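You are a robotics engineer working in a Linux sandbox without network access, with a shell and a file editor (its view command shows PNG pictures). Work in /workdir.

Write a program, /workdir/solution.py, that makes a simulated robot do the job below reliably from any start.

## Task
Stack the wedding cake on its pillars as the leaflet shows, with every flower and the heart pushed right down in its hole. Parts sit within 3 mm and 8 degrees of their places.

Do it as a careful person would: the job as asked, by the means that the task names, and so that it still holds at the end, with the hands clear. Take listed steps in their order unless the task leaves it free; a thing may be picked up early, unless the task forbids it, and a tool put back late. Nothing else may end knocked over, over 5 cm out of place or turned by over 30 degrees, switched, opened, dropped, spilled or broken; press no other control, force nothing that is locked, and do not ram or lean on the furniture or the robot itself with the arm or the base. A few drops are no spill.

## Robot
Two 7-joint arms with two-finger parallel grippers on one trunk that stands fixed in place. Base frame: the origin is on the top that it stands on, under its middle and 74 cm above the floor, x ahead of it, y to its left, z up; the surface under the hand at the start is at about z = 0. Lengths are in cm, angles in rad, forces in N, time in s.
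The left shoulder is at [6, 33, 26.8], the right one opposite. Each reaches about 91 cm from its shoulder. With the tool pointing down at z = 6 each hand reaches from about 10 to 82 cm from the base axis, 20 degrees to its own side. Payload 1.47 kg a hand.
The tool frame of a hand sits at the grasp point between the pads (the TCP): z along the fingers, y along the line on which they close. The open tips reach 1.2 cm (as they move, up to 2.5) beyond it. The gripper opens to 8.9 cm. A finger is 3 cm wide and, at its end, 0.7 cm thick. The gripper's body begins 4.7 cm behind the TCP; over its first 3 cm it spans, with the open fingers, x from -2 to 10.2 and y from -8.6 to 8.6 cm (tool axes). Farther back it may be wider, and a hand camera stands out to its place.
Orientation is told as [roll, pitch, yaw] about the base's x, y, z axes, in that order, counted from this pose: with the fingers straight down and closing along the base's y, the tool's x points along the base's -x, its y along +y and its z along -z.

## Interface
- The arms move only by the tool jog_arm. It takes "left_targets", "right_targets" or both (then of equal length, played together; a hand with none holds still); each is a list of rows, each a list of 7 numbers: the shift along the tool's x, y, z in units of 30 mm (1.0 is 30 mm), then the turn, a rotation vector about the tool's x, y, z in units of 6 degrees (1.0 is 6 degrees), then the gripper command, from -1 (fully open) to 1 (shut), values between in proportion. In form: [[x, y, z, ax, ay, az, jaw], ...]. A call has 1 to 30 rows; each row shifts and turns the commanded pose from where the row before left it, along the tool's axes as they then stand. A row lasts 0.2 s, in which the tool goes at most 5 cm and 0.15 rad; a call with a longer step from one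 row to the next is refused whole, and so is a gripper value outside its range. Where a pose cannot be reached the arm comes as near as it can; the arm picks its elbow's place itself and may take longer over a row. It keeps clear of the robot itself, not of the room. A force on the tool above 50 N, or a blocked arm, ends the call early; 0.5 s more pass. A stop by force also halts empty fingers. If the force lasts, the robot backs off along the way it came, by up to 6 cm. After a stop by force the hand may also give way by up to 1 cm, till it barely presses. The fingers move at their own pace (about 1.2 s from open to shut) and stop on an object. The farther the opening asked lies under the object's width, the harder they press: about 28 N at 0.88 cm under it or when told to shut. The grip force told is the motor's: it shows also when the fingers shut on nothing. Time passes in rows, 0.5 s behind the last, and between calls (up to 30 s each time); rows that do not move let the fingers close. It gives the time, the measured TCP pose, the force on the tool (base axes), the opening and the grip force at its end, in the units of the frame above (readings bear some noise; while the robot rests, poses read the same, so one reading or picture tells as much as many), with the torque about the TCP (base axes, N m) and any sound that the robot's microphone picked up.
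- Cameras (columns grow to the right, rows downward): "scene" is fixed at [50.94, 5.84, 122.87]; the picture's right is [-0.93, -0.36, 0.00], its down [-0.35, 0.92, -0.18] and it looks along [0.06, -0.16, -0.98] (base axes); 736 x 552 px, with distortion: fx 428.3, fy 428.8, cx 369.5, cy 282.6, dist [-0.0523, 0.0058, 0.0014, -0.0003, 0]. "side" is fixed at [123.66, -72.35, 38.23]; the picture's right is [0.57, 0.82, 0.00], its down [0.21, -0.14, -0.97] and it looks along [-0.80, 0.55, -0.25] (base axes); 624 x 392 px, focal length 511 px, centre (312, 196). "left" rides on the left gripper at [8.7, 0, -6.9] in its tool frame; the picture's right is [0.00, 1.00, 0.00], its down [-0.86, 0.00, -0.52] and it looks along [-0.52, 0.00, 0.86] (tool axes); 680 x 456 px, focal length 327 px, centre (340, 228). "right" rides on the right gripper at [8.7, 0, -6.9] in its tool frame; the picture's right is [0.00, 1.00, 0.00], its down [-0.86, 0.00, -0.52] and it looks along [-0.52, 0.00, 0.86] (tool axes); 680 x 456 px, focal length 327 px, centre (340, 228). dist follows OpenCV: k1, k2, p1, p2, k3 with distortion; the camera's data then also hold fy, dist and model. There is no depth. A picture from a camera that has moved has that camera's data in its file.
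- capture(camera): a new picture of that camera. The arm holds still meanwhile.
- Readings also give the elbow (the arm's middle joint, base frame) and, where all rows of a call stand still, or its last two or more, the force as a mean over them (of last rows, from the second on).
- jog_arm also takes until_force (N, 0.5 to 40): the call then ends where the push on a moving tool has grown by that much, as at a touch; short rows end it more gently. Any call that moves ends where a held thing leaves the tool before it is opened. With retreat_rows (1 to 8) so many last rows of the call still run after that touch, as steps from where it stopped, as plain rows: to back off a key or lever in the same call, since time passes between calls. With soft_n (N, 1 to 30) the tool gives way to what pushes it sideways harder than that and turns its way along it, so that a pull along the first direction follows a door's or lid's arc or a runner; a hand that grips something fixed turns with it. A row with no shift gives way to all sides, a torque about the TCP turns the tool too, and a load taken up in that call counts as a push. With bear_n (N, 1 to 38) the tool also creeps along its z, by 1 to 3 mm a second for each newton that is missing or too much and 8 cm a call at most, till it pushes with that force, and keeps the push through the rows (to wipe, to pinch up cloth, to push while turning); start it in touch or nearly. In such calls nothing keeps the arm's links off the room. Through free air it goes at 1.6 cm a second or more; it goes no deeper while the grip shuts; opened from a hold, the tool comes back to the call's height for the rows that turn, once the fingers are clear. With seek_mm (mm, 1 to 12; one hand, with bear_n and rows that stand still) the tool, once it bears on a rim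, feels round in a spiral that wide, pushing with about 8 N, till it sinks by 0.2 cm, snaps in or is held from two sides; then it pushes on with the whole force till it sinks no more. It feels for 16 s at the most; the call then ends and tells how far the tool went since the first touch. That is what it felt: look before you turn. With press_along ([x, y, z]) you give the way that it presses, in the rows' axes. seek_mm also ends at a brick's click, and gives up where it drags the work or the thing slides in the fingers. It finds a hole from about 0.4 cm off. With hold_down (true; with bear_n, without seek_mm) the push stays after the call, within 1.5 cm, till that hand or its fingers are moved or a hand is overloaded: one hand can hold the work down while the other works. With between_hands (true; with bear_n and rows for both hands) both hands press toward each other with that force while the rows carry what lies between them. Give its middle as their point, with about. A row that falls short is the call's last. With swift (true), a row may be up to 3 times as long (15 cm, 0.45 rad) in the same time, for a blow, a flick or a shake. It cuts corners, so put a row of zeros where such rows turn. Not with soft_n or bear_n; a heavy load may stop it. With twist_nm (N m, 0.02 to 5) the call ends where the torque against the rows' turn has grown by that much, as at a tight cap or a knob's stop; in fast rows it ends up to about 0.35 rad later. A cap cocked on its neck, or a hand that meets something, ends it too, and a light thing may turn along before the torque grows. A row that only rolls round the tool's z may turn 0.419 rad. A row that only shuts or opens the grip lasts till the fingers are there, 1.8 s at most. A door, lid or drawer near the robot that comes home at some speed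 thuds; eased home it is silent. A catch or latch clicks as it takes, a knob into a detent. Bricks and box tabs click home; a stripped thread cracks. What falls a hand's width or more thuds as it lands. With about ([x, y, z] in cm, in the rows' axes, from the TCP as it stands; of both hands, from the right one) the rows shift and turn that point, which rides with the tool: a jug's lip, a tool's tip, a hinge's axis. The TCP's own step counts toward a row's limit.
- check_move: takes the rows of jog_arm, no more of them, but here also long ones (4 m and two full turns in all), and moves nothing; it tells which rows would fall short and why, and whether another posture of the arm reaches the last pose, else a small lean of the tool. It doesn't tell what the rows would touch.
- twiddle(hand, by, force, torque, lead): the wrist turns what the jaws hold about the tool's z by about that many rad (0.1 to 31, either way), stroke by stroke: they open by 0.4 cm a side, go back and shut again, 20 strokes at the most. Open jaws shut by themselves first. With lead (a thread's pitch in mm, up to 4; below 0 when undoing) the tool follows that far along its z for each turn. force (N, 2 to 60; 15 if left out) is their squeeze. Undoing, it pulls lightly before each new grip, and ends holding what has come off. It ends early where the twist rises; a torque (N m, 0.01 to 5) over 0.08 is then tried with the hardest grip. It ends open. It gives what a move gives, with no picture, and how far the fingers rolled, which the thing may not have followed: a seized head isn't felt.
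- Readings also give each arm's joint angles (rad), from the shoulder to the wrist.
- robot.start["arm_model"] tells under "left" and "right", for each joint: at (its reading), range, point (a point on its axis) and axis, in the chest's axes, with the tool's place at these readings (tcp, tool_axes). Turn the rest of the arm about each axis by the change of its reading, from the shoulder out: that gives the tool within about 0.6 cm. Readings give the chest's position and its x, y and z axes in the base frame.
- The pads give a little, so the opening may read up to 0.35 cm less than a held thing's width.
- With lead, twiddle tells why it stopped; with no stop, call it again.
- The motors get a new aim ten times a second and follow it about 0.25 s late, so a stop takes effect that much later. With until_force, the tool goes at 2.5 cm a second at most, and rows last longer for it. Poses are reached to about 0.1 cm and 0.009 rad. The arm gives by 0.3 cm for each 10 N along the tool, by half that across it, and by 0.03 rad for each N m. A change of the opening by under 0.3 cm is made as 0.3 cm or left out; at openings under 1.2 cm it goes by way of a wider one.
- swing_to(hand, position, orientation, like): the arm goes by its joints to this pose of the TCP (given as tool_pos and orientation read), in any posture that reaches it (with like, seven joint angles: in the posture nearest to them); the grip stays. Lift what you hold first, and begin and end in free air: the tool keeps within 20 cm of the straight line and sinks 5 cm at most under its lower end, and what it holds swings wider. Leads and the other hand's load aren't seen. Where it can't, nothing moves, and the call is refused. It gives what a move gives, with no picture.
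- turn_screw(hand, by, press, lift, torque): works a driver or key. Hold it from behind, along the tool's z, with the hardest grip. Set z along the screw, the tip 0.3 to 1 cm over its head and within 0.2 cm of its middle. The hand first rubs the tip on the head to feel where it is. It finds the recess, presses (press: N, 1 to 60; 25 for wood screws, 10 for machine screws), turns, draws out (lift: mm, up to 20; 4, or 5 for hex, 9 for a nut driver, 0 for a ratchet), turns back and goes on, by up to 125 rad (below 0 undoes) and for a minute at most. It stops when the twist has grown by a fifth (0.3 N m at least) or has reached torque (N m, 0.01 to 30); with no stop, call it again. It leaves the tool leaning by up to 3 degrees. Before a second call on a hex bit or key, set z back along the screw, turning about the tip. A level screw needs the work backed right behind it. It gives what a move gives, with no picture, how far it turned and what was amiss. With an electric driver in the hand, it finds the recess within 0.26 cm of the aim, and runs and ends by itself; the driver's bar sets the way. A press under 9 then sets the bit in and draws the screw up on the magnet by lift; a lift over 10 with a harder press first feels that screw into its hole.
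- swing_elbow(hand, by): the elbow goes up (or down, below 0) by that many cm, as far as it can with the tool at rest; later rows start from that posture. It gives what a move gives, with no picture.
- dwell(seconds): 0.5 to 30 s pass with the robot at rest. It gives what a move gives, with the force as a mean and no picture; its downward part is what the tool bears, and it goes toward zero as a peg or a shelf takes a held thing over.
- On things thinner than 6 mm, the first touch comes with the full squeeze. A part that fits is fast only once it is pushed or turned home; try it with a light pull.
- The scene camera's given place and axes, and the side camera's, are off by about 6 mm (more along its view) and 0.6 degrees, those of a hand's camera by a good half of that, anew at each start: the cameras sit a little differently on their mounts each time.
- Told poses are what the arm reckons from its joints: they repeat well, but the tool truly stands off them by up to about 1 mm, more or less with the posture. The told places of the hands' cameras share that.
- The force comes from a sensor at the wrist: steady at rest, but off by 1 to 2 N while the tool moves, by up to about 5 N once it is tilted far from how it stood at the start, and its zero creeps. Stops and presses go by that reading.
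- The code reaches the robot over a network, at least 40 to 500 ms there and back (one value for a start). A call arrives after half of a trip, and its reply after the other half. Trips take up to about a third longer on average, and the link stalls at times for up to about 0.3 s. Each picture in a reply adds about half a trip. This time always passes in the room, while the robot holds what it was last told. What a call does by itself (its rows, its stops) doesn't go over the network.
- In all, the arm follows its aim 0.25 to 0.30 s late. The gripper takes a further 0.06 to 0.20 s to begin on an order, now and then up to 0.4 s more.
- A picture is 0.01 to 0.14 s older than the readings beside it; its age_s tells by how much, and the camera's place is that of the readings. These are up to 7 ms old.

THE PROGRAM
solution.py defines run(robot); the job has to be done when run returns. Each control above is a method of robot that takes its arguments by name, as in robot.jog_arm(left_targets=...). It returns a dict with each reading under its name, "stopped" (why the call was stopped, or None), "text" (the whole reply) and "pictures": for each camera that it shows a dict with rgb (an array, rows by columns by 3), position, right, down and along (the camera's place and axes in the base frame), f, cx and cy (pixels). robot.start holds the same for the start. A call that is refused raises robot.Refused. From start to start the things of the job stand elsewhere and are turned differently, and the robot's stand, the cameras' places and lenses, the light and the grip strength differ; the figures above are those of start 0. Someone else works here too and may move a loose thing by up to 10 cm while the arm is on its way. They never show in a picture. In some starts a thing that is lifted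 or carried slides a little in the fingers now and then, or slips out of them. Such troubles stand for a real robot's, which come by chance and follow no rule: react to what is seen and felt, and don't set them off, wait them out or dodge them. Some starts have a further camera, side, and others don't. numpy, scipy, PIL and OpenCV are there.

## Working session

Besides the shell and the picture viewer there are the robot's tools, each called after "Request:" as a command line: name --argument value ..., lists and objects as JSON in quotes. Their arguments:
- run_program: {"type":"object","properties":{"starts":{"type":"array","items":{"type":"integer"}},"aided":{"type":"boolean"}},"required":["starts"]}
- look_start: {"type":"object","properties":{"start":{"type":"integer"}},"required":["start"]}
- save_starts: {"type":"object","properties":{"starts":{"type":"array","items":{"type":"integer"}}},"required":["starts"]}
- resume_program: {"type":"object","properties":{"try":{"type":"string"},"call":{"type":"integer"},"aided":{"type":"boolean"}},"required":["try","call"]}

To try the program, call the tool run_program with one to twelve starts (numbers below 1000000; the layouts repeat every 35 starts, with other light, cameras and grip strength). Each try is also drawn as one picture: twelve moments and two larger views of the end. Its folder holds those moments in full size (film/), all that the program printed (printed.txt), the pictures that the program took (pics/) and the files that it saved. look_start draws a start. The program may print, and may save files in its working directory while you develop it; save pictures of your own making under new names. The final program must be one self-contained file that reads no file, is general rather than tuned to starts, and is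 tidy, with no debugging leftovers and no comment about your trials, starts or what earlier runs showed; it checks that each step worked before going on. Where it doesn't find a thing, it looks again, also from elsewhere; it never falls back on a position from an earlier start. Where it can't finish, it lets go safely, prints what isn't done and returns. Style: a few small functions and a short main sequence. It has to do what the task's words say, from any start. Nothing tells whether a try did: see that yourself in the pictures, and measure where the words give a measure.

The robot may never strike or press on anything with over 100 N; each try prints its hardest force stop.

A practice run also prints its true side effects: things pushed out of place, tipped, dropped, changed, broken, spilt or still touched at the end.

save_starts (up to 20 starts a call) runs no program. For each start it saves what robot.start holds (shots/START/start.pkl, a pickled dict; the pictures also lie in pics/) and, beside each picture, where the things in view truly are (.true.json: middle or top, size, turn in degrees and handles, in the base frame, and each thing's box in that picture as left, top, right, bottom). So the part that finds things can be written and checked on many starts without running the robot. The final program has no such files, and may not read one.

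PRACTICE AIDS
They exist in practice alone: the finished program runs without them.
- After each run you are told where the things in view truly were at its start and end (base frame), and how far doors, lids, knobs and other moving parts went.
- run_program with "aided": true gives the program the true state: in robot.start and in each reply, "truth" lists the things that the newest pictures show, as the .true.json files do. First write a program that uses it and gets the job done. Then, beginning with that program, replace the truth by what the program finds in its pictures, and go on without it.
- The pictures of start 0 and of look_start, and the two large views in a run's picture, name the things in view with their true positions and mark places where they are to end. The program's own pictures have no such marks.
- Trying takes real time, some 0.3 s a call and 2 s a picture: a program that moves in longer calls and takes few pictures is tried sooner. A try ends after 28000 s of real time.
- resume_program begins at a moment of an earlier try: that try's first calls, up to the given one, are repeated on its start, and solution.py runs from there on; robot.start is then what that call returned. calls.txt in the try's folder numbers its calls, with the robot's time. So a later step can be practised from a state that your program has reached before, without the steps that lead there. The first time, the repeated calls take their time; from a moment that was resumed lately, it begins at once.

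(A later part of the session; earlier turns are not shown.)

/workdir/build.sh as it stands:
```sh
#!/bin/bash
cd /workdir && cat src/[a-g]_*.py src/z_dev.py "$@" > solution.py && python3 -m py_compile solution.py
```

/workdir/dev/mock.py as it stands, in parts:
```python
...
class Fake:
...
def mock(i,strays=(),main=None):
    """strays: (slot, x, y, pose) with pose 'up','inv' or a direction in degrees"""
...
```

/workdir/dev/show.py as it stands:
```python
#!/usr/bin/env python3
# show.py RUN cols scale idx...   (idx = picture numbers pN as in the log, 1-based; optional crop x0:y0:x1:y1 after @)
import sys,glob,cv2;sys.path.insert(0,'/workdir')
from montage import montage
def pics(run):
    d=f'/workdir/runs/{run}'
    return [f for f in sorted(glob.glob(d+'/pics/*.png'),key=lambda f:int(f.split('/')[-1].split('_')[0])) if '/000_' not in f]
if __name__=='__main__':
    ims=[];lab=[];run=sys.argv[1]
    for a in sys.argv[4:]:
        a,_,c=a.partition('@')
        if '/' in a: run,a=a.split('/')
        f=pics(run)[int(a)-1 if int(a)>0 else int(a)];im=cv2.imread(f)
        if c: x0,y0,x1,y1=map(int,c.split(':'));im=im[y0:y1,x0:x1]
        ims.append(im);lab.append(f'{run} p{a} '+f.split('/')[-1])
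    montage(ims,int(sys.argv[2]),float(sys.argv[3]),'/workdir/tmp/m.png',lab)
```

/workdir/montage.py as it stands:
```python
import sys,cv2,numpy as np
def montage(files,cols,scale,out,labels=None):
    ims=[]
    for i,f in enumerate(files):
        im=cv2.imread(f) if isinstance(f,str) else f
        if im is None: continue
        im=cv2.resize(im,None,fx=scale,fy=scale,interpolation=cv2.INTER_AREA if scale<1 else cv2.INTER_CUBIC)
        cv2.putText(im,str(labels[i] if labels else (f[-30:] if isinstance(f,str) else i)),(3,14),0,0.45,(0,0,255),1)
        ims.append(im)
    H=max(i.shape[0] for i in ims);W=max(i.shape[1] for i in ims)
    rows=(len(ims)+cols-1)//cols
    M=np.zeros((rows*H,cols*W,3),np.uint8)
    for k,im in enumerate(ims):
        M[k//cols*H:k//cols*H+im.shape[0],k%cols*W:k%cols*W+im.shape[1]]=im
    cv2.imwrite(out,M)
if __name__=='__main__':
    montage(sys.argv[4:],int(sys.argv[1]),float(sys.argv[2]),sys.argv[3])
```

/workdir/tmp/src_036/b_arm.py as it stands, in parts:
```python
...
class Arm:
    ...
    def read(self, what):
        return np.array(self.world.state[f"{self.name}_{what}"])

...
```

```bash
cd /workdir && ls && wc -l src/* && cat src/f_tiers.py
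```

```text
__pycache__
build.sh
dev
geo.py
log.txt
montage.py
pics
runs
shots
solution.py
src
start0
tmp
  184 src/a_kit.py
  323 src/b_arm.py
  382 src/c_see.py
  132 src/d_world.py
  366 src/e_parts.py
  209 src/f_tiers.py
   44 src/g_run.py
   60 src/z_dev.py
 1700 total
# ---------------------------------------------------------------- tiers

CRADLE_GAP = 5.0
HAND_RISE = 9           # how far above the plate the hands begin and end
SQUEEZE = -0.5          # how far inside its rim the fingers aim while they carry it
WIDE, WIDER = 0.5, 0.9  # how far outside its rim their tips come down and go up
OVERPASS = 4.7          # how far above the pillars a tier is carried, so that the fingers under it clear them

Hold = namedtuple("Hold", "cost side offset rotation hook postures")


def cradle(plate, tilt, lean):
    """The pose of a hand at the +x side of a plate with its slanted fingers under the rim, and how far they hook under."""
    rotation, balls = turn(X, lean) @ tool(180 * (tilt > 0), tilt), hand_balls(CRADLE_GAP)
    rest = tip_reach(CRADLE_GAP) - 1.7 - abs(lean) / 50
    edges = np.array([[-1.55 * np.sign(tilt), side * CRADLE_GAP / 2, rest] for side in (-1, 1)]) @ rotation.T
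    edges += np.outer((edges[:, 2].mean() - edges[:, 2]) / rotation[2, 2], rotation[:, 2])
    chord = edges[1] - edges[0]
    outward = unit(np.cross(chord, UP)) * np.sign(chord[1])
    position, square = outward * np.sqrt(plate ** 2 - chord @ chord / 4) - edges.mean(0), turn(UP, -bearing(outward))
    centres = position + balls[:, :3] @ rotation.T
    return square @ position, square @ rotation, (plate + balls[:, 3] - norm(centres[:, :2]))[centres[:, 2] < 0].max()


def hand_poses(hold, station, out, rise=0):
    """The poses of one or many holds, with the tier at a station (x, y, z, turn) and the fingers `out` from its rim."""
    spin, outward = turn(UP, station[3]), np.asarray(out + hold.hook * (out > 0))[..., None] * heading(hold.side)
    return station[:3] + rise * UP + (hold.offset + outward) @ spin.T, spin @ hold.rotation


def carry_path(start, goal, spin):
    """The stations of a tier on its way up, across and down."""
    high = max(start[2], goal[2]) + OVERPASS
    corners = np.array([[*start, 0], [*start[:2], high, 0], [*goal[:2], high, spin], [*goal, spin]])
    legs = [np.linspace(a, b, count, endpoint=False) for a, b, count in zip(corners, corners[1:], (5, 12, 1))]
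    return np.concatenate([*legs, corners[3:]])


def cradles(tier, first_side):
    """The ways in which a hand may cradle a tier from this side of it, as one hold of arrays."""
    options = []
    for tilt, lean in product((-14, -20, -26, 16, 20, 25), (-12, 0, 12)):
        (offset, rotation, hook), cost = cradle(tier.plate, tilt, lean), abs(lean) / 30 + abs(abs(tilt) - 22) / 20
        options += [(cost, side, turn(UP, side) @ offset, turn(UP, side) @ rotation, hook, 0)
                    for side in first_side + np.arange(0, 145, 5.0)]
    return Hold(*map(np.array, zip(*options)))


def follow(arm, hold, path):
    """For many holds: the postures from above the tier to above its goal, their awkwardness, and whether all are reached."""
    q, awkward = arm.chain.postures(*hand_poses(hold, path[0], WIDE), arm.side)
    entry, able = arm.chain.inverse(*hand_poses(hold, path[0], WIDE, HAND_RISE), q, 10)
    postures = [entry, q]
    for step in [(station, 0) for station in path] + [(path[-1], WIDER, HAND_RISE * share) for share in (0, 0.5, 1)]:
        q, reached = arm.chain.inverse(*hand_poses(hold, *step), q, 5)
        able &= reached & (np.abs(q - postures[-1]).max(1) < 0.7)
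        postures.append(q)
    return np.stack(postures, 1), awkward, able


def holds(world, arm, tier, path):
    """The holds by which this hand can carry a tier along a path."""
    every, solids = cradles(tier, 170 if arm is world.right else -10), world.solids(without=tier) + [world.other(arm).pedestal]
    room = np.min([hand_room(*hand_poses(every, path[k], out), CRADLE_GAP, solids)
                   for k, out in ((0, 0), (0, 0.7 * WIDE), (1, 0), (-1, 0), (-1, WIDER))], 0)
    if room.max() <= 0.2:
        return []
    roomy, room = Hold(*(column[room > 0.2] for column in every)), room[room > 0.2]
    passing = np.min([hand_room(*hand_poses(roomy, station, 0), CRADLE_GAP, solids) for station in path[2:-1]], 0)
    postures, awkward, able = follow(arm, roomy, path)
    links = np.min([arm.link_room(q, solids) for q in postures.swapaxes(0, 1)], 0)
    able &= (passing > 0.5) & (links > 1)
    strain = np.max([postures[..., 3] - 2.9, 0.9 - postures[..., 3], np.abs(postures[..., 4]) - 2.8], (0, 2)).clip(0)
    costs = np.where(able, roomy.cost + 1.5 * (2 - room).clip(0) + (6 - links).clip(0) + awkward / 2 + 6 * strain, np.inf)
    return [Hold(*row) for row in zip(*roomy._replace(cost=costs, postures=postures)) if np.isfinite(row[0])]


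def plan_carry(world, tier, goal, yaw):
    """Paths for a tier, each with two holds that lie about opposite each other and keep the arms apart; the best first."""
    plans, given, least = [], [], wrap(yaw - tier.yaw, 120)
    for spin in (least, least - 120 * np.sign(least)):
        path = carry_path(tier.base, goal, spin)
        for left, right in product(holds(world, world.left, tier, path), holds(world, world.right, tier, path)):
            if (askew := abs(right.side - left.side - 180)) <= 15:
                plans.append((left.cost + right.cost + askew / 10 + abs(spin) / 60, path, left, right))
    for _, path, left, right in sorted(plans, key=lambda plan: plan[0]):
        postures = np.stack([left.postures[::4], right.postures[::4]], 1)
        if all(np.abs(postures - other).max() > 0.25 for other in given) and \
                all(clearance(*world.right.body(q[None]), world.left.solids(other)) > 0 for other, q in postures):
            given.append(postures)
            yield path, {world.left: left, world.right: right}


class Cradle:
    """Both hands, moved as one about the middle of a tier."""

    def __init__(self, world, grips):
        self.world, self.grips = world, grips
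        self.aims = {arm: arm.pose for arm in grips}

    def rows(self, stations, out, step):
        """Both hands' rows through the stations, and the poses where they end."""
        rows, poses = {arm: [] for arm in self.grips}, self.aims
        for station in stations:
            goals = {arm: hand_poses(hold, station, out) for arm, hold in self.grips.items()}
            count = max(len(rows_between(poses[arm], goals[arm], arm.jaw, step)) for arm in rows)
            for arm in rows:
                rows[arm] += rows_between(poses[arm], goals[arm], arm.jaw, step, count)
            poses = goals
        return {f"{arm.name}_targets": rows[arm] for arm in rows}, poses

    def in_reach(self, path):
        rows, _ = self.rows([*path, path[-1] + [0, 0, HAND_RISE, 0]], WIDE, 30)
        text = self.world.call("check_move", **rows)["text"]
        log("  check", text[:300], say="fall short" in text)
        return "fall short" not in text

    def nearest(self, stations):
        left = self.world.left
        return np.argmin([norm(hand_poses(self.grips[left], station, 0)[0] - left.pose[0]) for station in stations])

    def move(self, stations, out, step=1.5, **guard):
        """Goes through the stations, also after a finger has left the rim; tells whether it met something."""
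        rows, self.aims = self.rows(stations, out, step)
        for first in range(0, len(rows["left_targets"]), 30):
            stopped = self.world.call("jog_arm", **{hand: rows[hand][first:first + 30] for hand in rows}, **guard)["stopped"]
            if stopped:
                log("  cradle stopped", self.world.state["stopped"][:60], [(arm.pose[0] - self.aims[arm][0]).round(2) for arm in self.grips], say=True)
                self.aims = {arm: arm.pose for arm in self.grips}
                log("  ", [arm.read("contact_force") for arm in self.grips])
                ahead = stations[min(self.nearest(stations) + 1, len(stations) - 1):]
                return EMPTIED not in stopped or self.move(ahead, out, step, **guard)
        return False

    def weight(self):
        self.world.call("dwell", seconds=0.5)
        log("  forces", [arm.read("contact_force") for arm in self.grips])
        return -sum(arm.read("contact_force")[2] for arm in self.grips)

    def release(self, station):
        """Draws the fingers outward at the height that they have, then goes up."""
        left = self.world.left
        self.move([np.array([*station[:2], left.pose[0][2] - self.grips[left].offset[2], station[3]])], WIDER, 0.3)
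        self.move([station + [0, 0, HAND_RISE, 0]], WIDER + 0.5)


def reach_for(world, tier, goal, yaw, skip):
    """Brings both hands over the rim of a tier, by the best plan after those skipped; gives its path and the hands."""
    for arm in (world.left, world.right):
        arm.fingers(CRADLE_GAP)
    for path, grips in islice(plan_carry(world, tier, goal, yaw), skip, 6):
        for order in (1, -1):
            with suppress(Trouble):
                for arm, hold in list(grips.items())[::order]:
                    arm.travel(*hand_poses(hold, path[0], WIDE, HAND_RISE), hold.postures[0])
                hands = Cradle(world, grips)
                log("carry", tier.name, tier.base.round(2), "spin", path[-1, 3].round(), [(h.side, h.cost.round(1), np.degrees(np.arcsin(h.rotation[2, :2])).round().tolist(), h.hook.round(2), a.link_room(h.postures, world.solids(tier)).min().round(1)) for a, h in grips.items()])
                if hands.in_reach(path):
                    return path, hands
                break
            log("  other order", say=True)
            clear_hands(world)
    raise Trouble(f"there is no way to hold the {tier.name}")


def carry(hands, path):
    """Takes a tier along its path and tells whether it did; it ends where it was if the hands get no hold or are stopped."""
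    carried, out = False, WIDE if path[0, 2] == STAND_TOP else WIDER
    if not (hands.move([path[0] + [0, 0, HAND_RISE, 0]], out) or hands.move(path[:1], out, until_force=4)):
        empty = hands.weight()
        hands.move(path[:1], SQUEEZE, 0.3)
        hands.move([path[0] + [0, 0, 1.5, 0]], SQUEEZE, 0.4)
        carried = hands.weight() > empty + 0.7 and not hands.move(path[1:-1], SQUEEZE)
        if not carried:
            hands.move(path[hands.nearest(path):0:-1], SQUEEZE)
        hands.move([path[-1 if carried else 0] - [0, 0, 0.2, 0]], SQUEEZE, 0.3)
    hands.release(path[-1 if carried else 0])
    return carried


def holes_show(world, tier):
    """Whether the hands' cameras see the bare tier where it was found."""
    views = [world.capture("left"), world.capture("right")]
    seen = [any(view.shows(tier.hole(slot)) and view.darkness(tier.hole(slot), kind.hole, 0.4)[1].max() > 0.25 for view in views)
            for slot, (kind, _, _) in enumerate(tier.slots)]
    return np.mean(seen) >= 0.5


def stack(world, tier, below):
    """Moves a tier from its stand onto the pillars of the one below, and sets it anew till it is seen to sit there."""
    for attempt in range(4):
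        goal = np.array([*below.base[:2], below.part(len(below.slots) - 1).along(0)[2]])
        path, hands = reach_for(world, tier, goal, below.yaw, attempt // 2)
        moved = (attempt > 0 or holes_show(world, tier)) and carry(hands, path)
        if moved:
            tier.base, tier.yaw = path[-1, :3], tier.yaw + path[-1, 3]
        world.right.park()
        remeasure(world, tier, world.left)
        tier.seated = norm(tier.base - goal) < 0.3 and abs(wrap(tier.yaw - below.yaw, 120)) < 3.5
        log("  placed", moved, (tier.base - goal).round(2), round(wrap(tier.yaw - below.yaw, 120), 1), say=not tier.seated)
        if tier.seated:
            return
        if tier.base[2] == STAND_TOP:
            remeasure(world, below, world.right)
        elif norm(tier.base - goal) < 1.6:
            tier.base = (tier.base + goal) / 2    # with pegs on the pillars' rims it leans, so its top is farthest off
    raise Trouble(f"the {tier.name} cannot be set on its pillars")
```

```bash
cd /workdir && cat dev/mock.py | head -150; cat tmp/q7.py; cat dev/ends.py
```

```text
# kinematic stand-in for the robot: checks planning only
exec(open('/workdir/dev/offline.py').read())
import os;os.chdir('/workdir')
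class Fake:
    class Refused(Exception): pass
    def __init__(s,i):
        s.start=geo.load(i);s.ch={n:Chain(s.start,n) for n in('left','right')};s.q={n:np.array(s.start[n+'_joint angles']) for n in s.ch}
        s.gap={n:8.87 for n in s.ch};s.block=0;s.t=0;s.cpu=time.process_time();s.notes=[];s.w=0
        for c in s.ch.values():
            c.low[3]=0.05;c.low[6],c.high[6]=-3,3;c.high[0]=3
    def pose(s,n): return [v[0] for v in s.ch[n].forward(s.q[n][None])[:2]]
    def reply(s,dt,stopped=None):
        now=time.process_time();s.t+=dt+.3+now-s.cpu;s.cpu=now;r=dict(stopped=stopped,t=s.t)
        for n in s.ch:
            p,R=s.pose(n);r.update({n+'_tool_pos':p,n+'_orientation':Rotation.from_matrix(R@TOOL_DOWN).as_euler('xyz'),n+'_joint angles':s.q[n],n+'_finger_gap':s.gap[n],n+'_finger_force':0,n+'_contact_force':np.array([0,0,-s.w])})
        return r
    def swing_to(s,hand,position,orientation,like):
        R=Rotation.from_euler('xyz',orientation).as_matrix()@TOOL_DOWN
        q,ok=s.ch[hand].inverse(np.array([position]),R[None],np.array([like]),10)
        if not ok[0]: raise s.Refused('no ik')
        if 'W' in globals() and W.robot is s:
            arm=getattr(W,hand);oth=W.other(arm);(c,),rad=oth.body(s.q[oth.name][None]);raw=[solid(a,a[2]-r,a[2]+r,r) for a,r in zip(c,rad) if r>.75]
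            room=clearance(*arm.body(np.linspace(s.q[hand],q[0],12)),raw);s.least=min(getattr(s,'least',99),room[1:].min())
            if room[1:].min()<3: s.notes.append(f'{s.t:.0f}s {hand} near {room.min():.1f}')
        d=np.abs(q[0]-s.q[hand]).max();s.q[hand]=q[0];return s.reply(1+d*1.1)
    def jog_arm(s,left_targets=None,right_targets=None,**g):
        dt=.5
        for n,rows in(('left',left_targets),('right',right_targets)):
            if not rows: continue
            p,R=s.pose(n);dt=.5
            for r in rows:
                p=p+R@np.array(r[:3])*3;R=R@Rotation.from_rotvec(np.array(r[3:6])*6,degrees=True).as_matrix()
                q,ok=s.ch[n].inverse(p[None],R[None],s.q[n][None],6);s.q[n]=q[0];dt+=max(.2,norm(np.array(r[:3]))*3/2.5*('until_force' in g))
                if not ok[0]: s.notes.append(f'short {n} {p.round()}')
                want=(1-r[6])*8.87/2
                if n=='right' and want>s.block+.3 and s.gap[n]<=s.block+.01: s.block=0
                new=max(want,s.block*(n=='right'));dt+=abs(new-s.gap[n])*.14+.4*(abs(new-s.gap[n])>.1);s.gap[n]=new
        return s.reply(dt)
    def dwell(s,seconds): return s.reply(seconds+.5)
    def check_move(s,**k): return dict(text="every row is in reach")
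    def capture(s,camera):
        p,R=s.pose(camera);A=R@turn(Y,-CAMERA_SLANT)
        return dict(s.reply(.2),pictures={camera:dict(rgb=np.zeros((456,680,3),np.uint8)[:],f=327,cx=340,cy=228,position=p+R@CAMERA_AT,right=A[:,1],down=-A[:,0],along=A[:,2])})
def layout(i):
    T={t['name']:t for t in geo.truth(i)};return [(np.array(T[n]['centre'][:2]),T[n]['yaw']) for n in('bottom cake tier','middle cake tier','top cake tier')]
LEAF=[solid(np.array([37,-34])+u*np.array([21,-32])+v*np.array([-.836,-.548])*16,0,v*26+3,4.5) for u in np.linspace(0,1,9) for v in np.linspace(.15,.95,4)]
def mock(i,strays=(),main=None):
    """strays: (slot, x, y, pose) with pose 'up','inv' or a direction in degrees"""
    G=globals();r=Fake(i);L=layout(i);off={10:(-3.6,-3.5),16:(-3.6,-3.5),18:(-3.6,-3.5),29:(-3.6,-3.5),31:(-3.6,-3.5),21:(-7.1,0)}.get(i,(0,0))
    true=[]
    for slot,x,y,how in strays:
        k=RACK_SLOTS[slot][0]
        a=-UP if how=='up' else UP if how=='inv' else (heading(how)*np.cos(.38)-UP*np.sin(.38) if k in FLOWERS else heading(how))
        hz=k.length-k.head if how=='up' else k.head if how=='inv' else k.width/2 if k is not HEART else .45
        true.append(Part(k,np.array([x,y,hz])+a*(k.length-k.head),a,UP if k is HEART else X))
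    def locate_holders(w):
        look_down(w.right,56,-20);look_down(w.left,29,14);G['W']=w
        w.rack.base=np.array([65.05+off[0],-28.28+off[1],0]);w.rack.yaw=135
        for t,(c,y),z in zip(w.tiers,L,(0,4,4)): t.base=np.array([*c,z]);t.yaw=y%120
        return []
    def map_leaflet(w):
        x,y,_=w.right.shoulder;[look_down(w.right,x+a,y+b,58) for a,b in((48,-12),(41,-4),(33,3))];w.fixed+=LEAF
    def occupancy(h,v): return set(h.filled)-({s[0] for s in strays} if not h.plate else set()),({s[0] for s in strays} if not h.plate else set(range(len(h.slots))))-(set(h.filled) if h.plate else set())
    def spot_loose(w,views):
        if len(views)>1:
            while true: w.loose.append(true.pop())
    def heads(a,b,kind,known=()): return [p.head for p in G['W'].loose if p.kind is kind]
    def flower_at(head,kind,views):
        p=min(G['W'].loose,key=lambda p:norm(p.head-head));a=p.axis
        if abs(a[2])<.6 and kind in FLOWERS:
            a=heading(bearing(a))*np.cos(.38)-UP*np.sin(.38);return Part(kind,np.array([*p.head[:2],kind.width/2])+a*(kind.length-kind.head),a,X)
        return Part(kind,p.tip.copy(),a,p.face)
    real_pick=G.setdefault('REAL_PICK',G['pick'])
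    def pick(w,arm,part,solids):
        f=arm.fingers
        def fingers(g):
            if g<grip_place(part)[1]: r.block=grip_place(part)[1]
            f(g)
        arm.fingers=fingers
        try: real_pick(w,arm,part,solids)
        finally: del arm.fingers
    Cradle.weight=lambda s:(s.world.call('dwell',seconds=.5),4*getattr(s,'n',0),setattr(s,'n',1))[1]
    View.has=lambda s,p:p.kind is not HEART or p.tip[2]<20;View.coloured=lambda s,p:1.;View.line_up=lambda s,h,r:True
    real_press=G.setdefault('REAL_PRESS',G['press'])
    real_push=G.setdefault('REAL_PUSH',G['push_in'])
    lines=[]
    def log(*w,record=None,say=False): lines.append(f'{r.t:.0f}s '+' '.join(map(str,w)))
    G.update(holes_show=lambda *a:True,locate_holders=locate_holders,map_leaflet=map_leaflet,occupancy=occupancy,refine=lambda *a:None,locate=lambda *a:True,spot_loose=spot_loose,heads=heads,flower_at=flower_at,
             refit=lambda p,v,r:p,pick=pick,log=log,dump=lambda w:None,press=lambda *a:real_press(*a) or True,push_in=lambda arm,*a:min(real_push(arm,*a),arm.load.kind.sink))
    World.call=_plain_call
    t=time.process_time()
    try: (main or run)(r)
    except Exception as e:
        import traceback;lines.append('CRASH '+traceback.format_exc()[-600:])
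    return lines,r,time.process_time()-t
if __name__=='__main__':
    for i in map(int,sys.argv[1:]):
        lines,r,t=mock(i)
        print(i,f'sim {r.t:.0f} cpu {t:.0f} least {r.least:.1f}',r.notes[:3],[l for l in lines if any(k in l for k in('RETRY','TROUBLE','CRASH','unusable'))],flush=True)
    if len(sys.argv)==2: print('\n'.join(l[:170] for l in lines))
import sys
exec(open('/workdir/dev/mock.py').read().split("if __name__")[0])
for i in map(int,sys.argv[1:]):
    lines,r,t=mock(i)
    v=[l.split() for l in lines if ' view ' in l]
    extra=sum(x[3]!='0' for x in v); skipped=sum(x[2]=='left' and x[3]=='0' and x[4]!='2' for x in v)
    print(i,f'sim {r.t:.0f} cpu {t:.0f} least {r.least:.1f} extra {extra} skipped {skipped}',r.notes[:2],[l[:150] for l in lines if any(k in l for k in('RETRY','TROUBLE','CRASH','unusable'))],flush=True)
import sys,glob,re,cv2,numpy as np
sys.path[:0]=['/workdir','/workdir/dev']
from show import pics
from montage import montage
ims=[];lab=[]
for d in sorted(glob.glob(f'/workdir/runs/{sys.argv[1]}_*')):
    run=d.split('/')[-1]
    c=[l.split() for l in open(d+'/calls.txt') if l[0].isdigit()]
    s=''.join(x[3][0] if x[3]!='check_move' else 'k' for x in c)
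    print(run[9:],len(s),'printed:',open(d+'/printed.txt').read().strip() if glob.glob(d+'/printed.txt') else '','| again',[m.start() for m in re.finditer(r'(?<=s)cc(?=s)',s)],'pushes',''.join(str(len(m.group(1))) for m in re.finditer(r'scc(j+)',s)))
    P=pics(run);left=[f for f in P if 'left' in f][-1]
    ims.append(np.vstack([cv2.imread(P[-1])[110:340,220:460],cv2.imread(left)[120:290,220:460]]));lab.append(run[9:])
montage(ims,6,1.0,'/workdir/tmp/m.png',lab)
```

```bash
cd /workdir && ./build.sh && grep -n "EMPTIED" src/*.py && cat > tmp/q45.py <<'EOF'
import sys
exec(open('/workdir/dev/mock.py').read().split("if __name__")[0])
plain=Fake.jog_arm
count=[0]
def jog(s,left_targets=None,right_targets=None,**g):
    if left_targets and right_targets and len(left_targets)>2:
        count[0]+=1
        if count[0]%int(sys.argv[2])==0:
            k=max(1,len(left_targets)//2)
            r=plain(s,left_targets[:k],right_targets[:k],**g)
            r['stopped']='the held thing left the tool'
            return r
    return plain(s,left_targets,right_targets,**g)
Fake.jog_arm=jog
lines,r,t=mock(int(sys.argv[1]))
print(f'sim {r.t:.0f} cpu {t:.0f}',r.notes[:3])
print('\n'.join(l[:170] for l in lines if any(k in l for k in('cradle','placed','carry','TROUBLE','CRASH','RETRY'))))
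EOF
(python3 tmp/q45.py 18 2 > tmp/o1.txt 2>&1 &) ; python3 tmp/q45.py 10 3 > tmp/o2.txt 2>&1; sleep 10; cat tmp/o1.txt tmp/o2.txt; python3 dev/ends.py 037
```

```text
src/b_arm.py:10:EMPTIED = "left the tool"   # a stop that may also come after letting go
src/b_arm.py:254:            if EMPTIED not in stopped:
src/b_arm.py:277:            if EMPTIED not in stopped and (stopped or len(rows) <= 30):
src/b_arm.py:293:            while EMPTIED in self.move("jog_arm", **{f"{self.name}_targets": [[0.0] * 6 + [self.jaw]]}):
src/f_tiers.py:132:                return EMPTIED not in stopped or self.move(ahead, out, step, **guard)
sim 635 cpu 49 []
233s carry middle tier [19.2  2.6  4. ] spin -1.0 [(55.0, 2.5, [-16.0, -12.0], 0.64, 8.8), (245.0, 1.4, [-16.0, 12.0], 0.64, 6.0)]
241s   cradle stopped the held thing left the tool [array([0.47, 0.67, 0.  ]), array([-0.35, -0.74,  0.  ])]
244s   cradle stopped the held thing left the tool [array([ 0.  , -0.  , -0.75]), array([-0.  , -0.  , -0.75])]
255s   cradle stopped the held thing left the tool [array([-4.09,  2.27, -0.  ]), array([-4.04,  2.24, -0.  ])]
259s   cradle stopped the held thing left the tool [array([-0.  ,  0.  ,  2.59]), array([ 0.  , -0.  ,  2.59])]
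263s   cradle stopped the held thing left the tool [array([-0.69, -0.94,  0.  ]), array([0.51, 1.05, 0.  ])]
266s   cradle stopped the held thing left the tool [array([-0.17, -0.23, -5.26]), array([ 0.13,  0.26, -5.26])]
279s   placed True [0. 0. 0.] 0.0
463s carry top tier [21.2 22.8  4. ] spin -1.0 [(45.0, 1.1, [-25.0, 0.0], 0.5, 5.4), (225.0, 0.2, [20.0, 0.0], 0.38, 7.7)]
466s   cradle stopped the held thing left the tool [array([-0.  ,  0.  ,  5.14]), array([0.  , 0.  , 5.14])]
471s   cradle stopped the held thing left the tool [array([0.63, 0.63, 0.  ]), array([-0.58, -0.58,  0.  ])]
474s   cradle stopped the held thing left the tool [array([ 0.  , -0.  , -0.75]), array([ 0.  , -0.  , -0.75])]
487s   cradle stopped the held thing left the tool [array([-8.12, 12.2 , -0.  ]), array([-8.06, 12.14, -0.  ])]
493s   cradle stopped the held thing left the tool [array([-0.  ,  0.  ,  2.59]), array([0.  , 0.  , 2.59])]
497s   cradle stopped the held thing left the tool [array([-0.78, -0.75,  0.  ]), array([ 0.73,  0.71, -0.  ])]
500s   cradle stopped the held thing left the tool [array([-0.21, -0.2 , -5.26]), array([ 0.21,  0.2 , -5.26])]
510s   placed True [0. 0. 0.] 0.0
sim 647 cpu 63 []
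246s carry middle tier [20.7  2.7  4. ] spin -2.0 [(45.0, 1.0, [-16.0, 0.0], 0.31, 8.2), (240.0, 1.5, [-16.0, 12.0], 0.64, 5.9)]
256s   cradle stopped the held thing left the tool [array([ 0.  , -0.  , -0.75]), array([ 0.  ,  0.  , -0.75])]
270s   cradle stopped the held thing left the tool [array([-0.  ,  0.  ,  2.59]), array([ 0.  , -0.  ,  2.59])]
276s   cradle stopped the held thing left the tool [array([-0.21, -0.19, -5.26]), array([ 0.15,  0.24, -5.26])]
290s   placed True [0. 0. 0.] 0.0
477s carry top tier [22.8 22.9  4. ] spin -2.0 [(45.0, 0.4, [-25.0, 0.0], 0.5, 6.9), (225.0, 0.2, [20.0, 0.0], 0.38, 8.8)]
485s   cradle stopped the held thing left the tool [array([0.63, 0.63, 0.  ]), array([-0.58, -0.58,  0.  ])]
493s   cradle stopped the held thing left the tool [array([-21.28,  34.89,  -5.38]), array([-20.92,  34.51,  -5.38])]
505s   cradle stopped the held thing left the tool [array([-0.  ,  0.  ,  2.59]), array([-0.  , -0.  ,  2.59])]
511s   cradle stopped the held thing left the tool [array([-0.21, -0.19, -5.26]), array([ 0.21,  0.19, -5.26])]
522s   placed True [0. 0. 0.] 0.0
101921 413 printed:  | again [] pushes 4444444464444544
314049 375 printed:  | again [231] pushes 444444444444444
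342458 301 printed: Stopped: the top tier is not in sight.
Not done: the top tier is not on its pillars.
Not done: the top tier lacks daisy, daisy, daisy, heart. | again [] pushes 444554444444
35462 367 printed:  | again [] pushes 4444444444444444
431295 380 printed:  | again [307] pushes 546444444444446
482254 371 printed:  | again [295, 306] pushes 444444644444444
488768 372 printed:  | again [] pushes 4444444444444444
530895 389 printed:  | again [229] pushes 444444444444444
605464 354 printed:  | again [102] pushes 444445444444444
902396 366 printed:  | again [] pushes 4444454444444644
940909 362 printed:  | again [] pushes 4444444444444444
954068 349 printed:  | again [] pushes 4445544444444444
```

View /workdir/tmp/m.png

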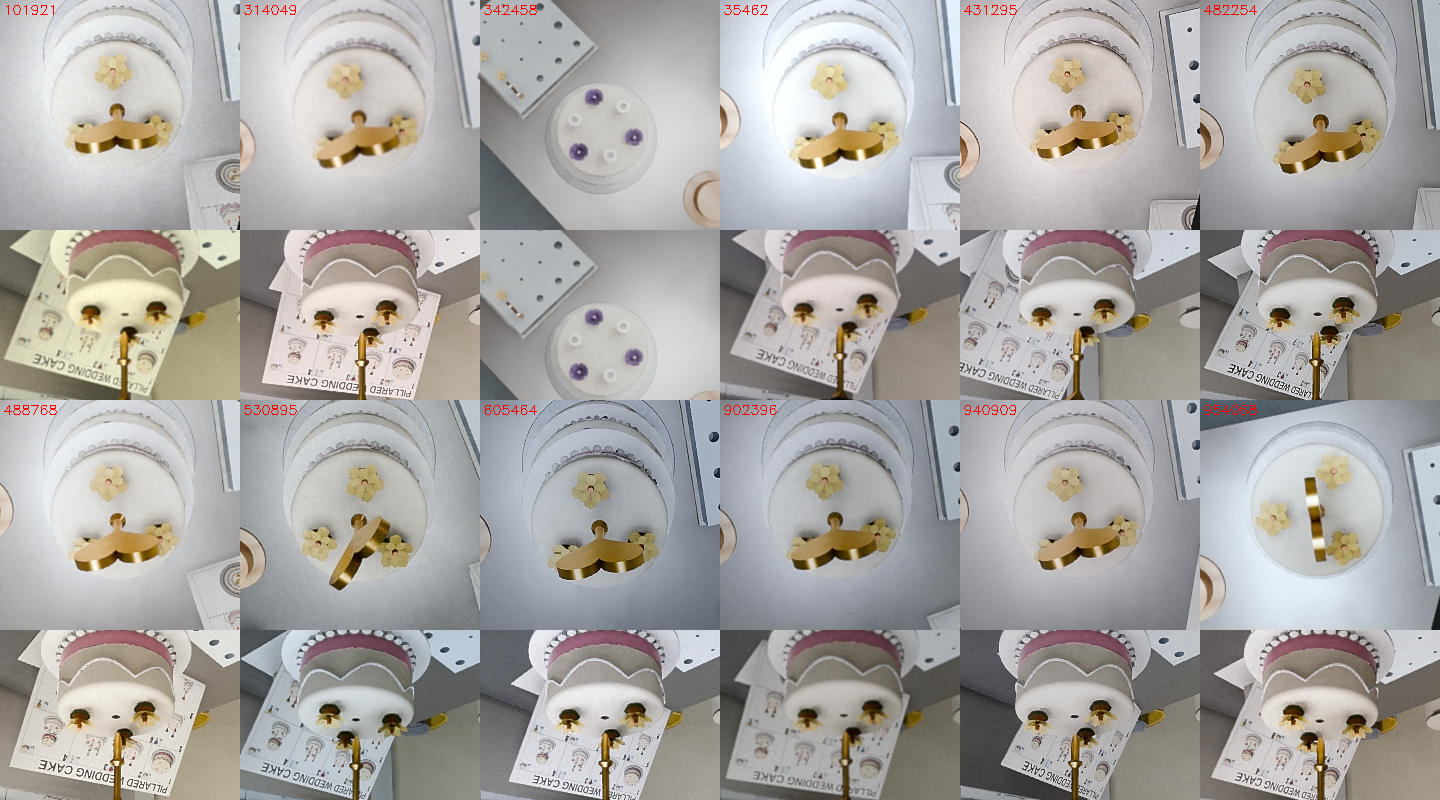

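```bash
cd /workdir && python3 dev/release.py && cp solution.py tmp/release_045.py && rm -rf tmp/src_045 && cp -r src tmp/src_045 && wc solution.py && sed -n 1,330p solution.py
```

```text
long pick 23
unused def run
long route 24
1611 lines; over 130: 0 over 140: 0 max 130 | log False []
 1610 10467 82295 solution.py
"""Builds the pillared wedding cake that the leaflet shows.

The right hand sets in each flower, each pillar and the heart while the left hand's camera watches from the side;
both hands carry the tiers by their plates. Lengths are in cm and angles in degrees, but for joint angles (q, in rad).
"""
from collections import namedtuple
from contextlib import suppress
from dataclasses import dataclass, field, replace
from functools import cache, cached_property
from itertools import combinations, islice, permutations, product

import cv2
import numpy as np
from scipy.ndimage import map_coordinates
from scipy.optimize import least_squares
from scipy.spatial import Delaunay, cKDTree
from scipy.spatial.transform import Rotation

X, Y, UP = np.eye(3)


class Trouble(Exception):
    """A step could not be done."""


class Slip(Trouble):
    """The held part has left the hand."""


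class Refusal(Trouble):
    """The robot would not make a call."""


# ---------------------------------------------------------------- the kit

@dataclass(frozen=True)
class Kind:
    """A sort of part that goes into a hole, tip first."""
    name: str
    colour: str
    length: float
    width: float    # where it is gripped
    head: float     # from its top to the middle of its head or cap
    bite: float     # how far the finger tips reach past that middle
    shank: float    # radius of its stem or shaft
    tip: float      # radius of the tapered end
    hole: float     # radius of its hole
    sink: float     # how deep it goes into a tier
    racked: float   # height of its tip in the rack


RED = Kind("large rose", "red", 4.7, 3.4, 0.85, 0.9, 0.33, 0.1, 0.35, 2.4, 1.2)
PURPLE = Kind("small rose", "purple", 4.3, 2.8, 0.65, 0.9, 0.33, 0.1, 0.35, 2.4, 1.2)
DAISY = Kind("daisy", "yellow", 4.0, 2.4, 0.45, 0.85, 0.33, 0.1, 0.35, 2.4, 1.2)
HEART = Kind("heart", "gold", 9.3, 0.65, 1.7, 1.5, 0.33, 0.1, 0.35, 2.4, 1.2)
LONG = Kind("long pillar", "white", 13.1, 2.25, 0.2, 2.7, 0.88, 0.45, 0.945, 7.45, 0.8)
SHORT = Kind("short pillar", "white", 11.5, 1.95, 0.2, 2.7, 0.72, 0.36, 0.78, 6.55, 0.8)
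FLOWERS, PILLARS = (RED, PURPLE, DAISY), (LONG, SHORT)

RACK_TOP = 3.6
RACK_HALF = (11.8, 11.2)
RACK_SLOTS = [(kind, x, y) for y, row in ((8.4, (SHORT, LONG, LONG, LONG)), (2.8, (SHORT, RED, RED, RED)),
                                          (-2.8, (SHORT, PURPLE, PURPLE, PURPLE)), (-8.4, (HEART, DAISY, DAISY, DAISY)))
              for x, kind in zip((9, 3, -3, -9), row)]
STAND_TOP = 4.0


def turn(axis, degrees):
    return Rotation.from_rotvec(np.multiply.outer(np.radians(degrees), axis)).as_matrix()


def heading(degrees):
    return turn(UP, degrees) @ X


def bearing(vector):
    return np.degrees(np.arctan2(vector[..., 1], vector[..., 0]))


def wrap(degrees, period=360):
    return (degrees + period / 2) % period - period / 2


def unit(vector):
    return vector / norm(vector)[..., None]


def norm(vector):
    return np.linalg.norm(vector, axis=-1)


def grid(*values):
    """Every combination of the values, as one array for each."""
    return [mesh.ravel().astype(float) for mesh in np.meshgrid(*values, indexing="ij")]


def ring(kind, radius, first):
    return [(kind, *radius * heading(first + 120 * k)[:2]) for k in range(3)]


def solid(at, low, high, radius=0.0, half=(0, 0), yaw=0.0):
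    """An upright box with rounded corners; without `half` it is a cylinder."""
    return [at[0], at[1], low, high, radius, *half, np.radians(yaw)]


@dataclass(eq=False)
class Holder:
    """A tier or the rack: a thing with holes for parts in its top."""
    name: str
    slots: list         # kind, x, y in its own frame
    height: float       # from its underside to its top
    radius: float = 0.0
    plate: float = 0.0  # radius of its plate
    base: np.ndarray = None
    yaw: float = 0.0
    front: float = 0.0  # the heart's direction in its own frame
    filled: set = field(default_factory=set)
    seated: bool = False    # seen to sit on its pillars

    def hole(self, slot):
        return self.base + turn(UP, self.yaw) @ [*self.slots[slot][1:], self.height]

    def slots_for(self, kind):
        return [slot for slot, (wanted, _, _) in enumerate(self.slots) if wanted is kind]

    def part(self, slot):
        """The part of this slot as it stands when it is right down."""
        kind = self.slots[slot][0]
        depth = kind.sink if self.plate else self.height - kind.racked
        return Part(kind, self.hole(slot) - depth * UP, -UP, heading(self.yaw + self.front + 90))

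    def body(self):
        low = self.base[2]
        if self.plate:
            return [solid(self.base, low, low + self.height, self.radius), solid(self.base, low, low + 1, self.plate)]
        return [solid(self.base, 0, self.height, 0, RACK_HALF, self.yaw), solid(self.base, 0, 0.6, 0.7, RACK_HALF, self.yaw)]

    def solids(self):
        return self.body() + [piece for slot in self.filled for piece in self.part(slot).solids()]


@dataclass(eq=False)
class Part:
    """A part's pose, in the base frame or, while it is held, in the tool's."""
    kind: Kind
    tip: np.ndarray
    axis: np.ndarray            # from its top to its tip
    face: np.ndarray = None     # across the heart's faces

    def along(self, from_top):
        return self.tip - np.multiply.outer(self.kind.length - np.asarray(from_top), self.axis)

    @property
    def head(self):
        return self.along(self.kind.head)

    def moved(self, shift, rotation):
        return Part(self.kind, shift + rotation @ self.tip, rotation @ self.axis, rotation @ self.face)

    def balls(self):
        kind = self.kind
        shank = self.along(np.linspace(2, kind.length - kind.shank, 6))
        return np.r_[np.c_[shank, np.full(6, kind.shank)], [[*self.head, 2.3 if kind is HEART else kind.width / 2]]]

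    def solids(self):
        kind, top = self.kind, self.along(0)
        if abs(self.axis[2]) < 0.7:
            rise = max(kind.width / 2, 0.5)
            return [solid((top + self.tip) / 2, self.head[2] - rise, self.head[2] + rise,
                          2.4 if kind is HEART else rise, (kind.length / 2 - rise, 0), bearing(self.axis))]
        low, high = sorted((top[2], self.tip[2]))
        if kind is HEART:
            return [solid(top, low, high, 0.6, (0, 1.9), bearing(self.face))]
        return [solid(top, low, high, kind.width / 2)]


def new_kit():
    rack = Holder("rack", RACK_SLOTS, RACK_TOP, filled=set(range(len(RACK_SLOTS))))
    tiers = [Holder("bottom tier", ring(RED, 7.47, -90) + ring(LONG, 5.98, 90), 8.7, 10.0, 12.5),
             Holder("middle tier", ring(PURPLE, 5.16, -90) + ring(SHORT, 4.27, 90), 6.9, 7.5, 9.3),
             Holder("top tier", ring(DAISY, 3.08, -90) + [(HEART, 0, 0)], 6.2, 5.0, 6.8)]
    return rack, tiers


# ---------------------------------------------------------------- arms

FULL_GAP = 8.87
TOOL_DOWN = np.diag([-1.0, 1.0, -1.0])
CAMERA_AT = np.array([8.7, 0.0, -6.9])
CAMERA_SLANT = 31.1
SLACK = 1.2                 # how much wider than a part the fingers open
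APART = 3.5                 # the robot keeps its arms about this far from each other
TALLEST = 29                # nothing on the table is higher than this before the cake is stacked
EMPTIED = "left the tool"   # a stop that may also come after letting go


def tool(yaw, tilt=0.0):
    """Fingers down, camera looking toward `yaw`; a positive tilt leans the fingers that way too."""
    return turn(UP, yaw) @ turn(Y, -np.asarray(tilt)) @ TOOL_DOWN


def tip_reach(gap):
    """How far the finger tips stand beyond the TCP."""
    return 5.5 * np.sqrt(1 - ((gap / 2 - 0.9) / 5.5) ** 2) - 3


def hand_balls(gap):
    """The hand as balls (x, y, z, radius) in the tool's frame."""
    tip, balls = tip_reach(gap), []
    for side in (-1, 1):
        for back, out, radius, span in ((0.2, 0.2, 0.2, 1.3), (0.2, 0.5, 0.2, 1.3), (1.1, 0.4, 0.4, 1.1), (2.2, 0.7, 0.7, 0.8),
                                        (3.4, 1.0, 0.9, 0.7), (4.8, 1.7, 1.2, 0.5), (6.4, 2.2, 1.4, 0.5), (8.4, 2.4, 1.7, 0.4)):
            balls += [(x, side * (gap / 2 + out), tip - back, radius) for x in (-span, 0, span)]
        balls += [(0, side, -6.7, 2), (0, side * 3.2, -6.7, 2), (0, side * 2, -11, 3.5), (-4, side, -10.3, 2.1),
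                  (-4, side, -13, 2.1), (7.9, side * 0.8, -8.2, 1.3), (9.4, side * 0.8, -7.4, 1.3)]
    return np.array(balls + [(5, 0, -10.5, 1.2), (0, 0, -15, 4.2), (0, 0, -20, 4.8), (0, 0, -25, 5.2)])


def lowest(rotations, balls):
    """How far below the TCP the balls reach, for each rotation of the tool."""
    return (balls[:, 3] - rotations[..., 2, :] @ balls[:, :3].T).max(-1)


def clearance(centres, radii, solids):
    """The least distance between the balls of each pose and the solids."""
    x, y, low, high, radius, half_x, half_y, yaw = np.array(solids, np.float32).T
    centres = centres.astype(np.float32)[..., None]
    dx, dy, z = centres[..., 0, :] - x, centres[..., 1, :] - y, centres[..., 2, :]
    u = np.abs(dx * np.cos(yaw) + dy * np.sin(yaw)) - half_x
    v = np.abs(dy * np.cos(yaw) - dx * np.sin(yaw)) - half_y
    side = np.hypot(u.clip(0), v.clip(0)) + np.maximum(u, v).clip(None, 0) - radius
    level = np.maximum(low - z, z - high)
    distance = np.hypot(side.clip(0), level.clip(0)) + np.maximum(side, level).clip(None, 0)
    return (distance.min(-1) - radii).min(-1)


def screened(point, eyes, solids, beyond):
    """Whether something stands between a point and each eye, more than `beyond` away from the point."""
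    return clearance(np.linspace(point + beyond * unit(eyes - point), eyes, 40, axis=-2), 0.5, solids) < 0


def hand_room(positions, rotations, gap, solids):
    balls = hand_balls(gap)
    return clearance(positions[:, None] + balls[:, :3] @ rotations.swapaxes(1, 2), balls[:, 3], solids)


def rows_between(start, goal, jaw, step, count=None):
    """The rows of jog_arm for a straight move."""
    (p0, r0), (p1, r1) = start, goal
    spin = Rotation.from_matrix(r0.T @ r1).as_rotvec(degrees=True)
    count = count or int(max(norm(p1 - p0) / step, norm(spin) / (2 * step))) + 1
    frames = [r0 @ Rotation.from_rotvec(spin * k / count, degrees=True).as_matrix() for k in range(count)]
    return [[*map(float, frame.T @ (p1 - p0) / count / 3), *map(float, spin / count / 6), jaw] for frame in frames]


class Chain:
    """An arm's kinematics, for many postures at once."""

    def __init__(self, start, name):
        model, axes = start["arm_model"][name], np.array(start["chest axes"])
        self.zero = np.array(model["at"])
        self.points = np.array(model["point"]) @ axes + start["chest position"]
        self.axes = unit(np.array(model["axis"]) @ axes)
        self.tcp = np.array(model["tcp"]) @ axes + start["chest position"]
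        self.frame = Rotation.from_matrix((np.array(model["tool_axes"]) @ axes).T).as_matrix()
        self.low, self.high = np.array(model["range"]).T + np.array([[0.05], [-0.05]])
        self.high[0] = 1.7      # the shoulder stays off the table's back panel
        self.low[3] = 0.3       # the elbow stays a little bent
        self.low[6], self.high[6] = -2.7, 2.7

    def forward(self, q):
        """Tool positions and rotations, and the joints' points and axes."""
        rotation, shift, points, axes = np.tile(np.eye(3), (len(q), 1, 1)), np.zeros((len(q), 3)), [], []
        for point, axis, angle in zip(self.points, self.axes, (q - self.zero).T):
            points.append(rotation @ point + shift)
            axes.append(rotation @ axis)
            rotation = rotation @ turn(axis, np.degrees(angle))
            shift = points[-1] - rotation @ point
        return rotation @ self.tcp + shift, rotation @ self.frame, np.stack(points, 1), np.stack(axes, 1)

    def inverse(self, position, rotation, q, steps=30, elbow_up=0.0):
        """Postures near q for these poses, and whether each gets there."""
        for step in range(steps + 1):
            at, frame, points, axes = self.forward(q)
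            error = np.c_[(position - at) / 30, Rotation.from_matrix(rotation @ frame.swapaxes(1, 2)).as_rotvec()]
            if step == steps:
                return q, norm(error) < 0.004
            jacobian = np.concatenate([np.cross(axes, at[:, None] - points) / 30, axes], 2)
            undo = jacobian @ np.linalg.inv(jacobian.swapaxes(1, 2) @ jacobian + 5e-4 * np.eye(6))
            wish = -q * [0, 0, 1, 0, 0.1, 0, 0] * elbow_up * (step < steps - 8)
            change = wish + np.einsum("nij,nj->ni", undo, error - np.einsum("nij,ni->nj", jacobian, wish))
            q = np.clip(q + change / np.maximum(1, np.abs(change).max(1) / 0.4)[:, None], self.low, self.high)

    def postures(self, position, rotation, side):
        """The most natural posture for each pose, and its awkwardness (inf where there is none)."""
        swivel = side * np.radians(bearing(position - 24 * rotation[:, :, 2] - self.points[0]))
        seeds = np.array([[[q1, 0.1, 0, 1.6, q5, 1.2, q7] for q1 in swivel]
                          for q5, q7 in ((0, 0), (0, 2), (0, -2), (1.5, 0), (-1.5, 0))])
        count = len(seeds)
        q, reached = self.inverse(np.tile(position, (count, 1)), np.tile(rotation, (count, 1, 1)), seeds.reshape(-1, 7), 36, 0.5)
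        elbow = (np.abs(q[:, 3] - 1.75) - 1.05).clip(0) * (1 + 4 * (q[:, 3] > 2))
        cost = np.abs(q[:, 2]) + 0.2 * np.abs(q[:, 4]) + (np.abs(q[:, 6]) - 1.8).clip(0) + elbow
        cost = np.where(reached, cost, np.inf).reshape(count, -1)
        return q.reshape(count, -1, 7)[cost.argmin(0), np.arange(len(position))], cost.min(0)


class Arm:
    """One arm: its readings, its moves, and the choice of poses that keep clear of things."""

    def __init__(self, world, name):
        self.world, self.name = world, name
        self.side = 1 if name == "right" else -1
        self.chain = Chain(world.robot.start, name)
        self.shoulder = self.chain.points[0]
        self.pedestal = solid(self.shoulder, 0, self.shoulder[2] + 5 + APART, 6.2 + APART)
        self.asked = FULL_GAP
        self.load = None
        self.failed_grasps = []

    def read(self, what):
        return np.array(self.world.state[f"{self.name}_{what}"])

    @property
    def pose(self):
        return self.read("tool_pos"), Rotation.from_euler("xyz", self.read("orientation")).as_matrix() @ TOOL_DOWN

    @property
    def gap(self):
        return float(self.read("finger_gap"))
```

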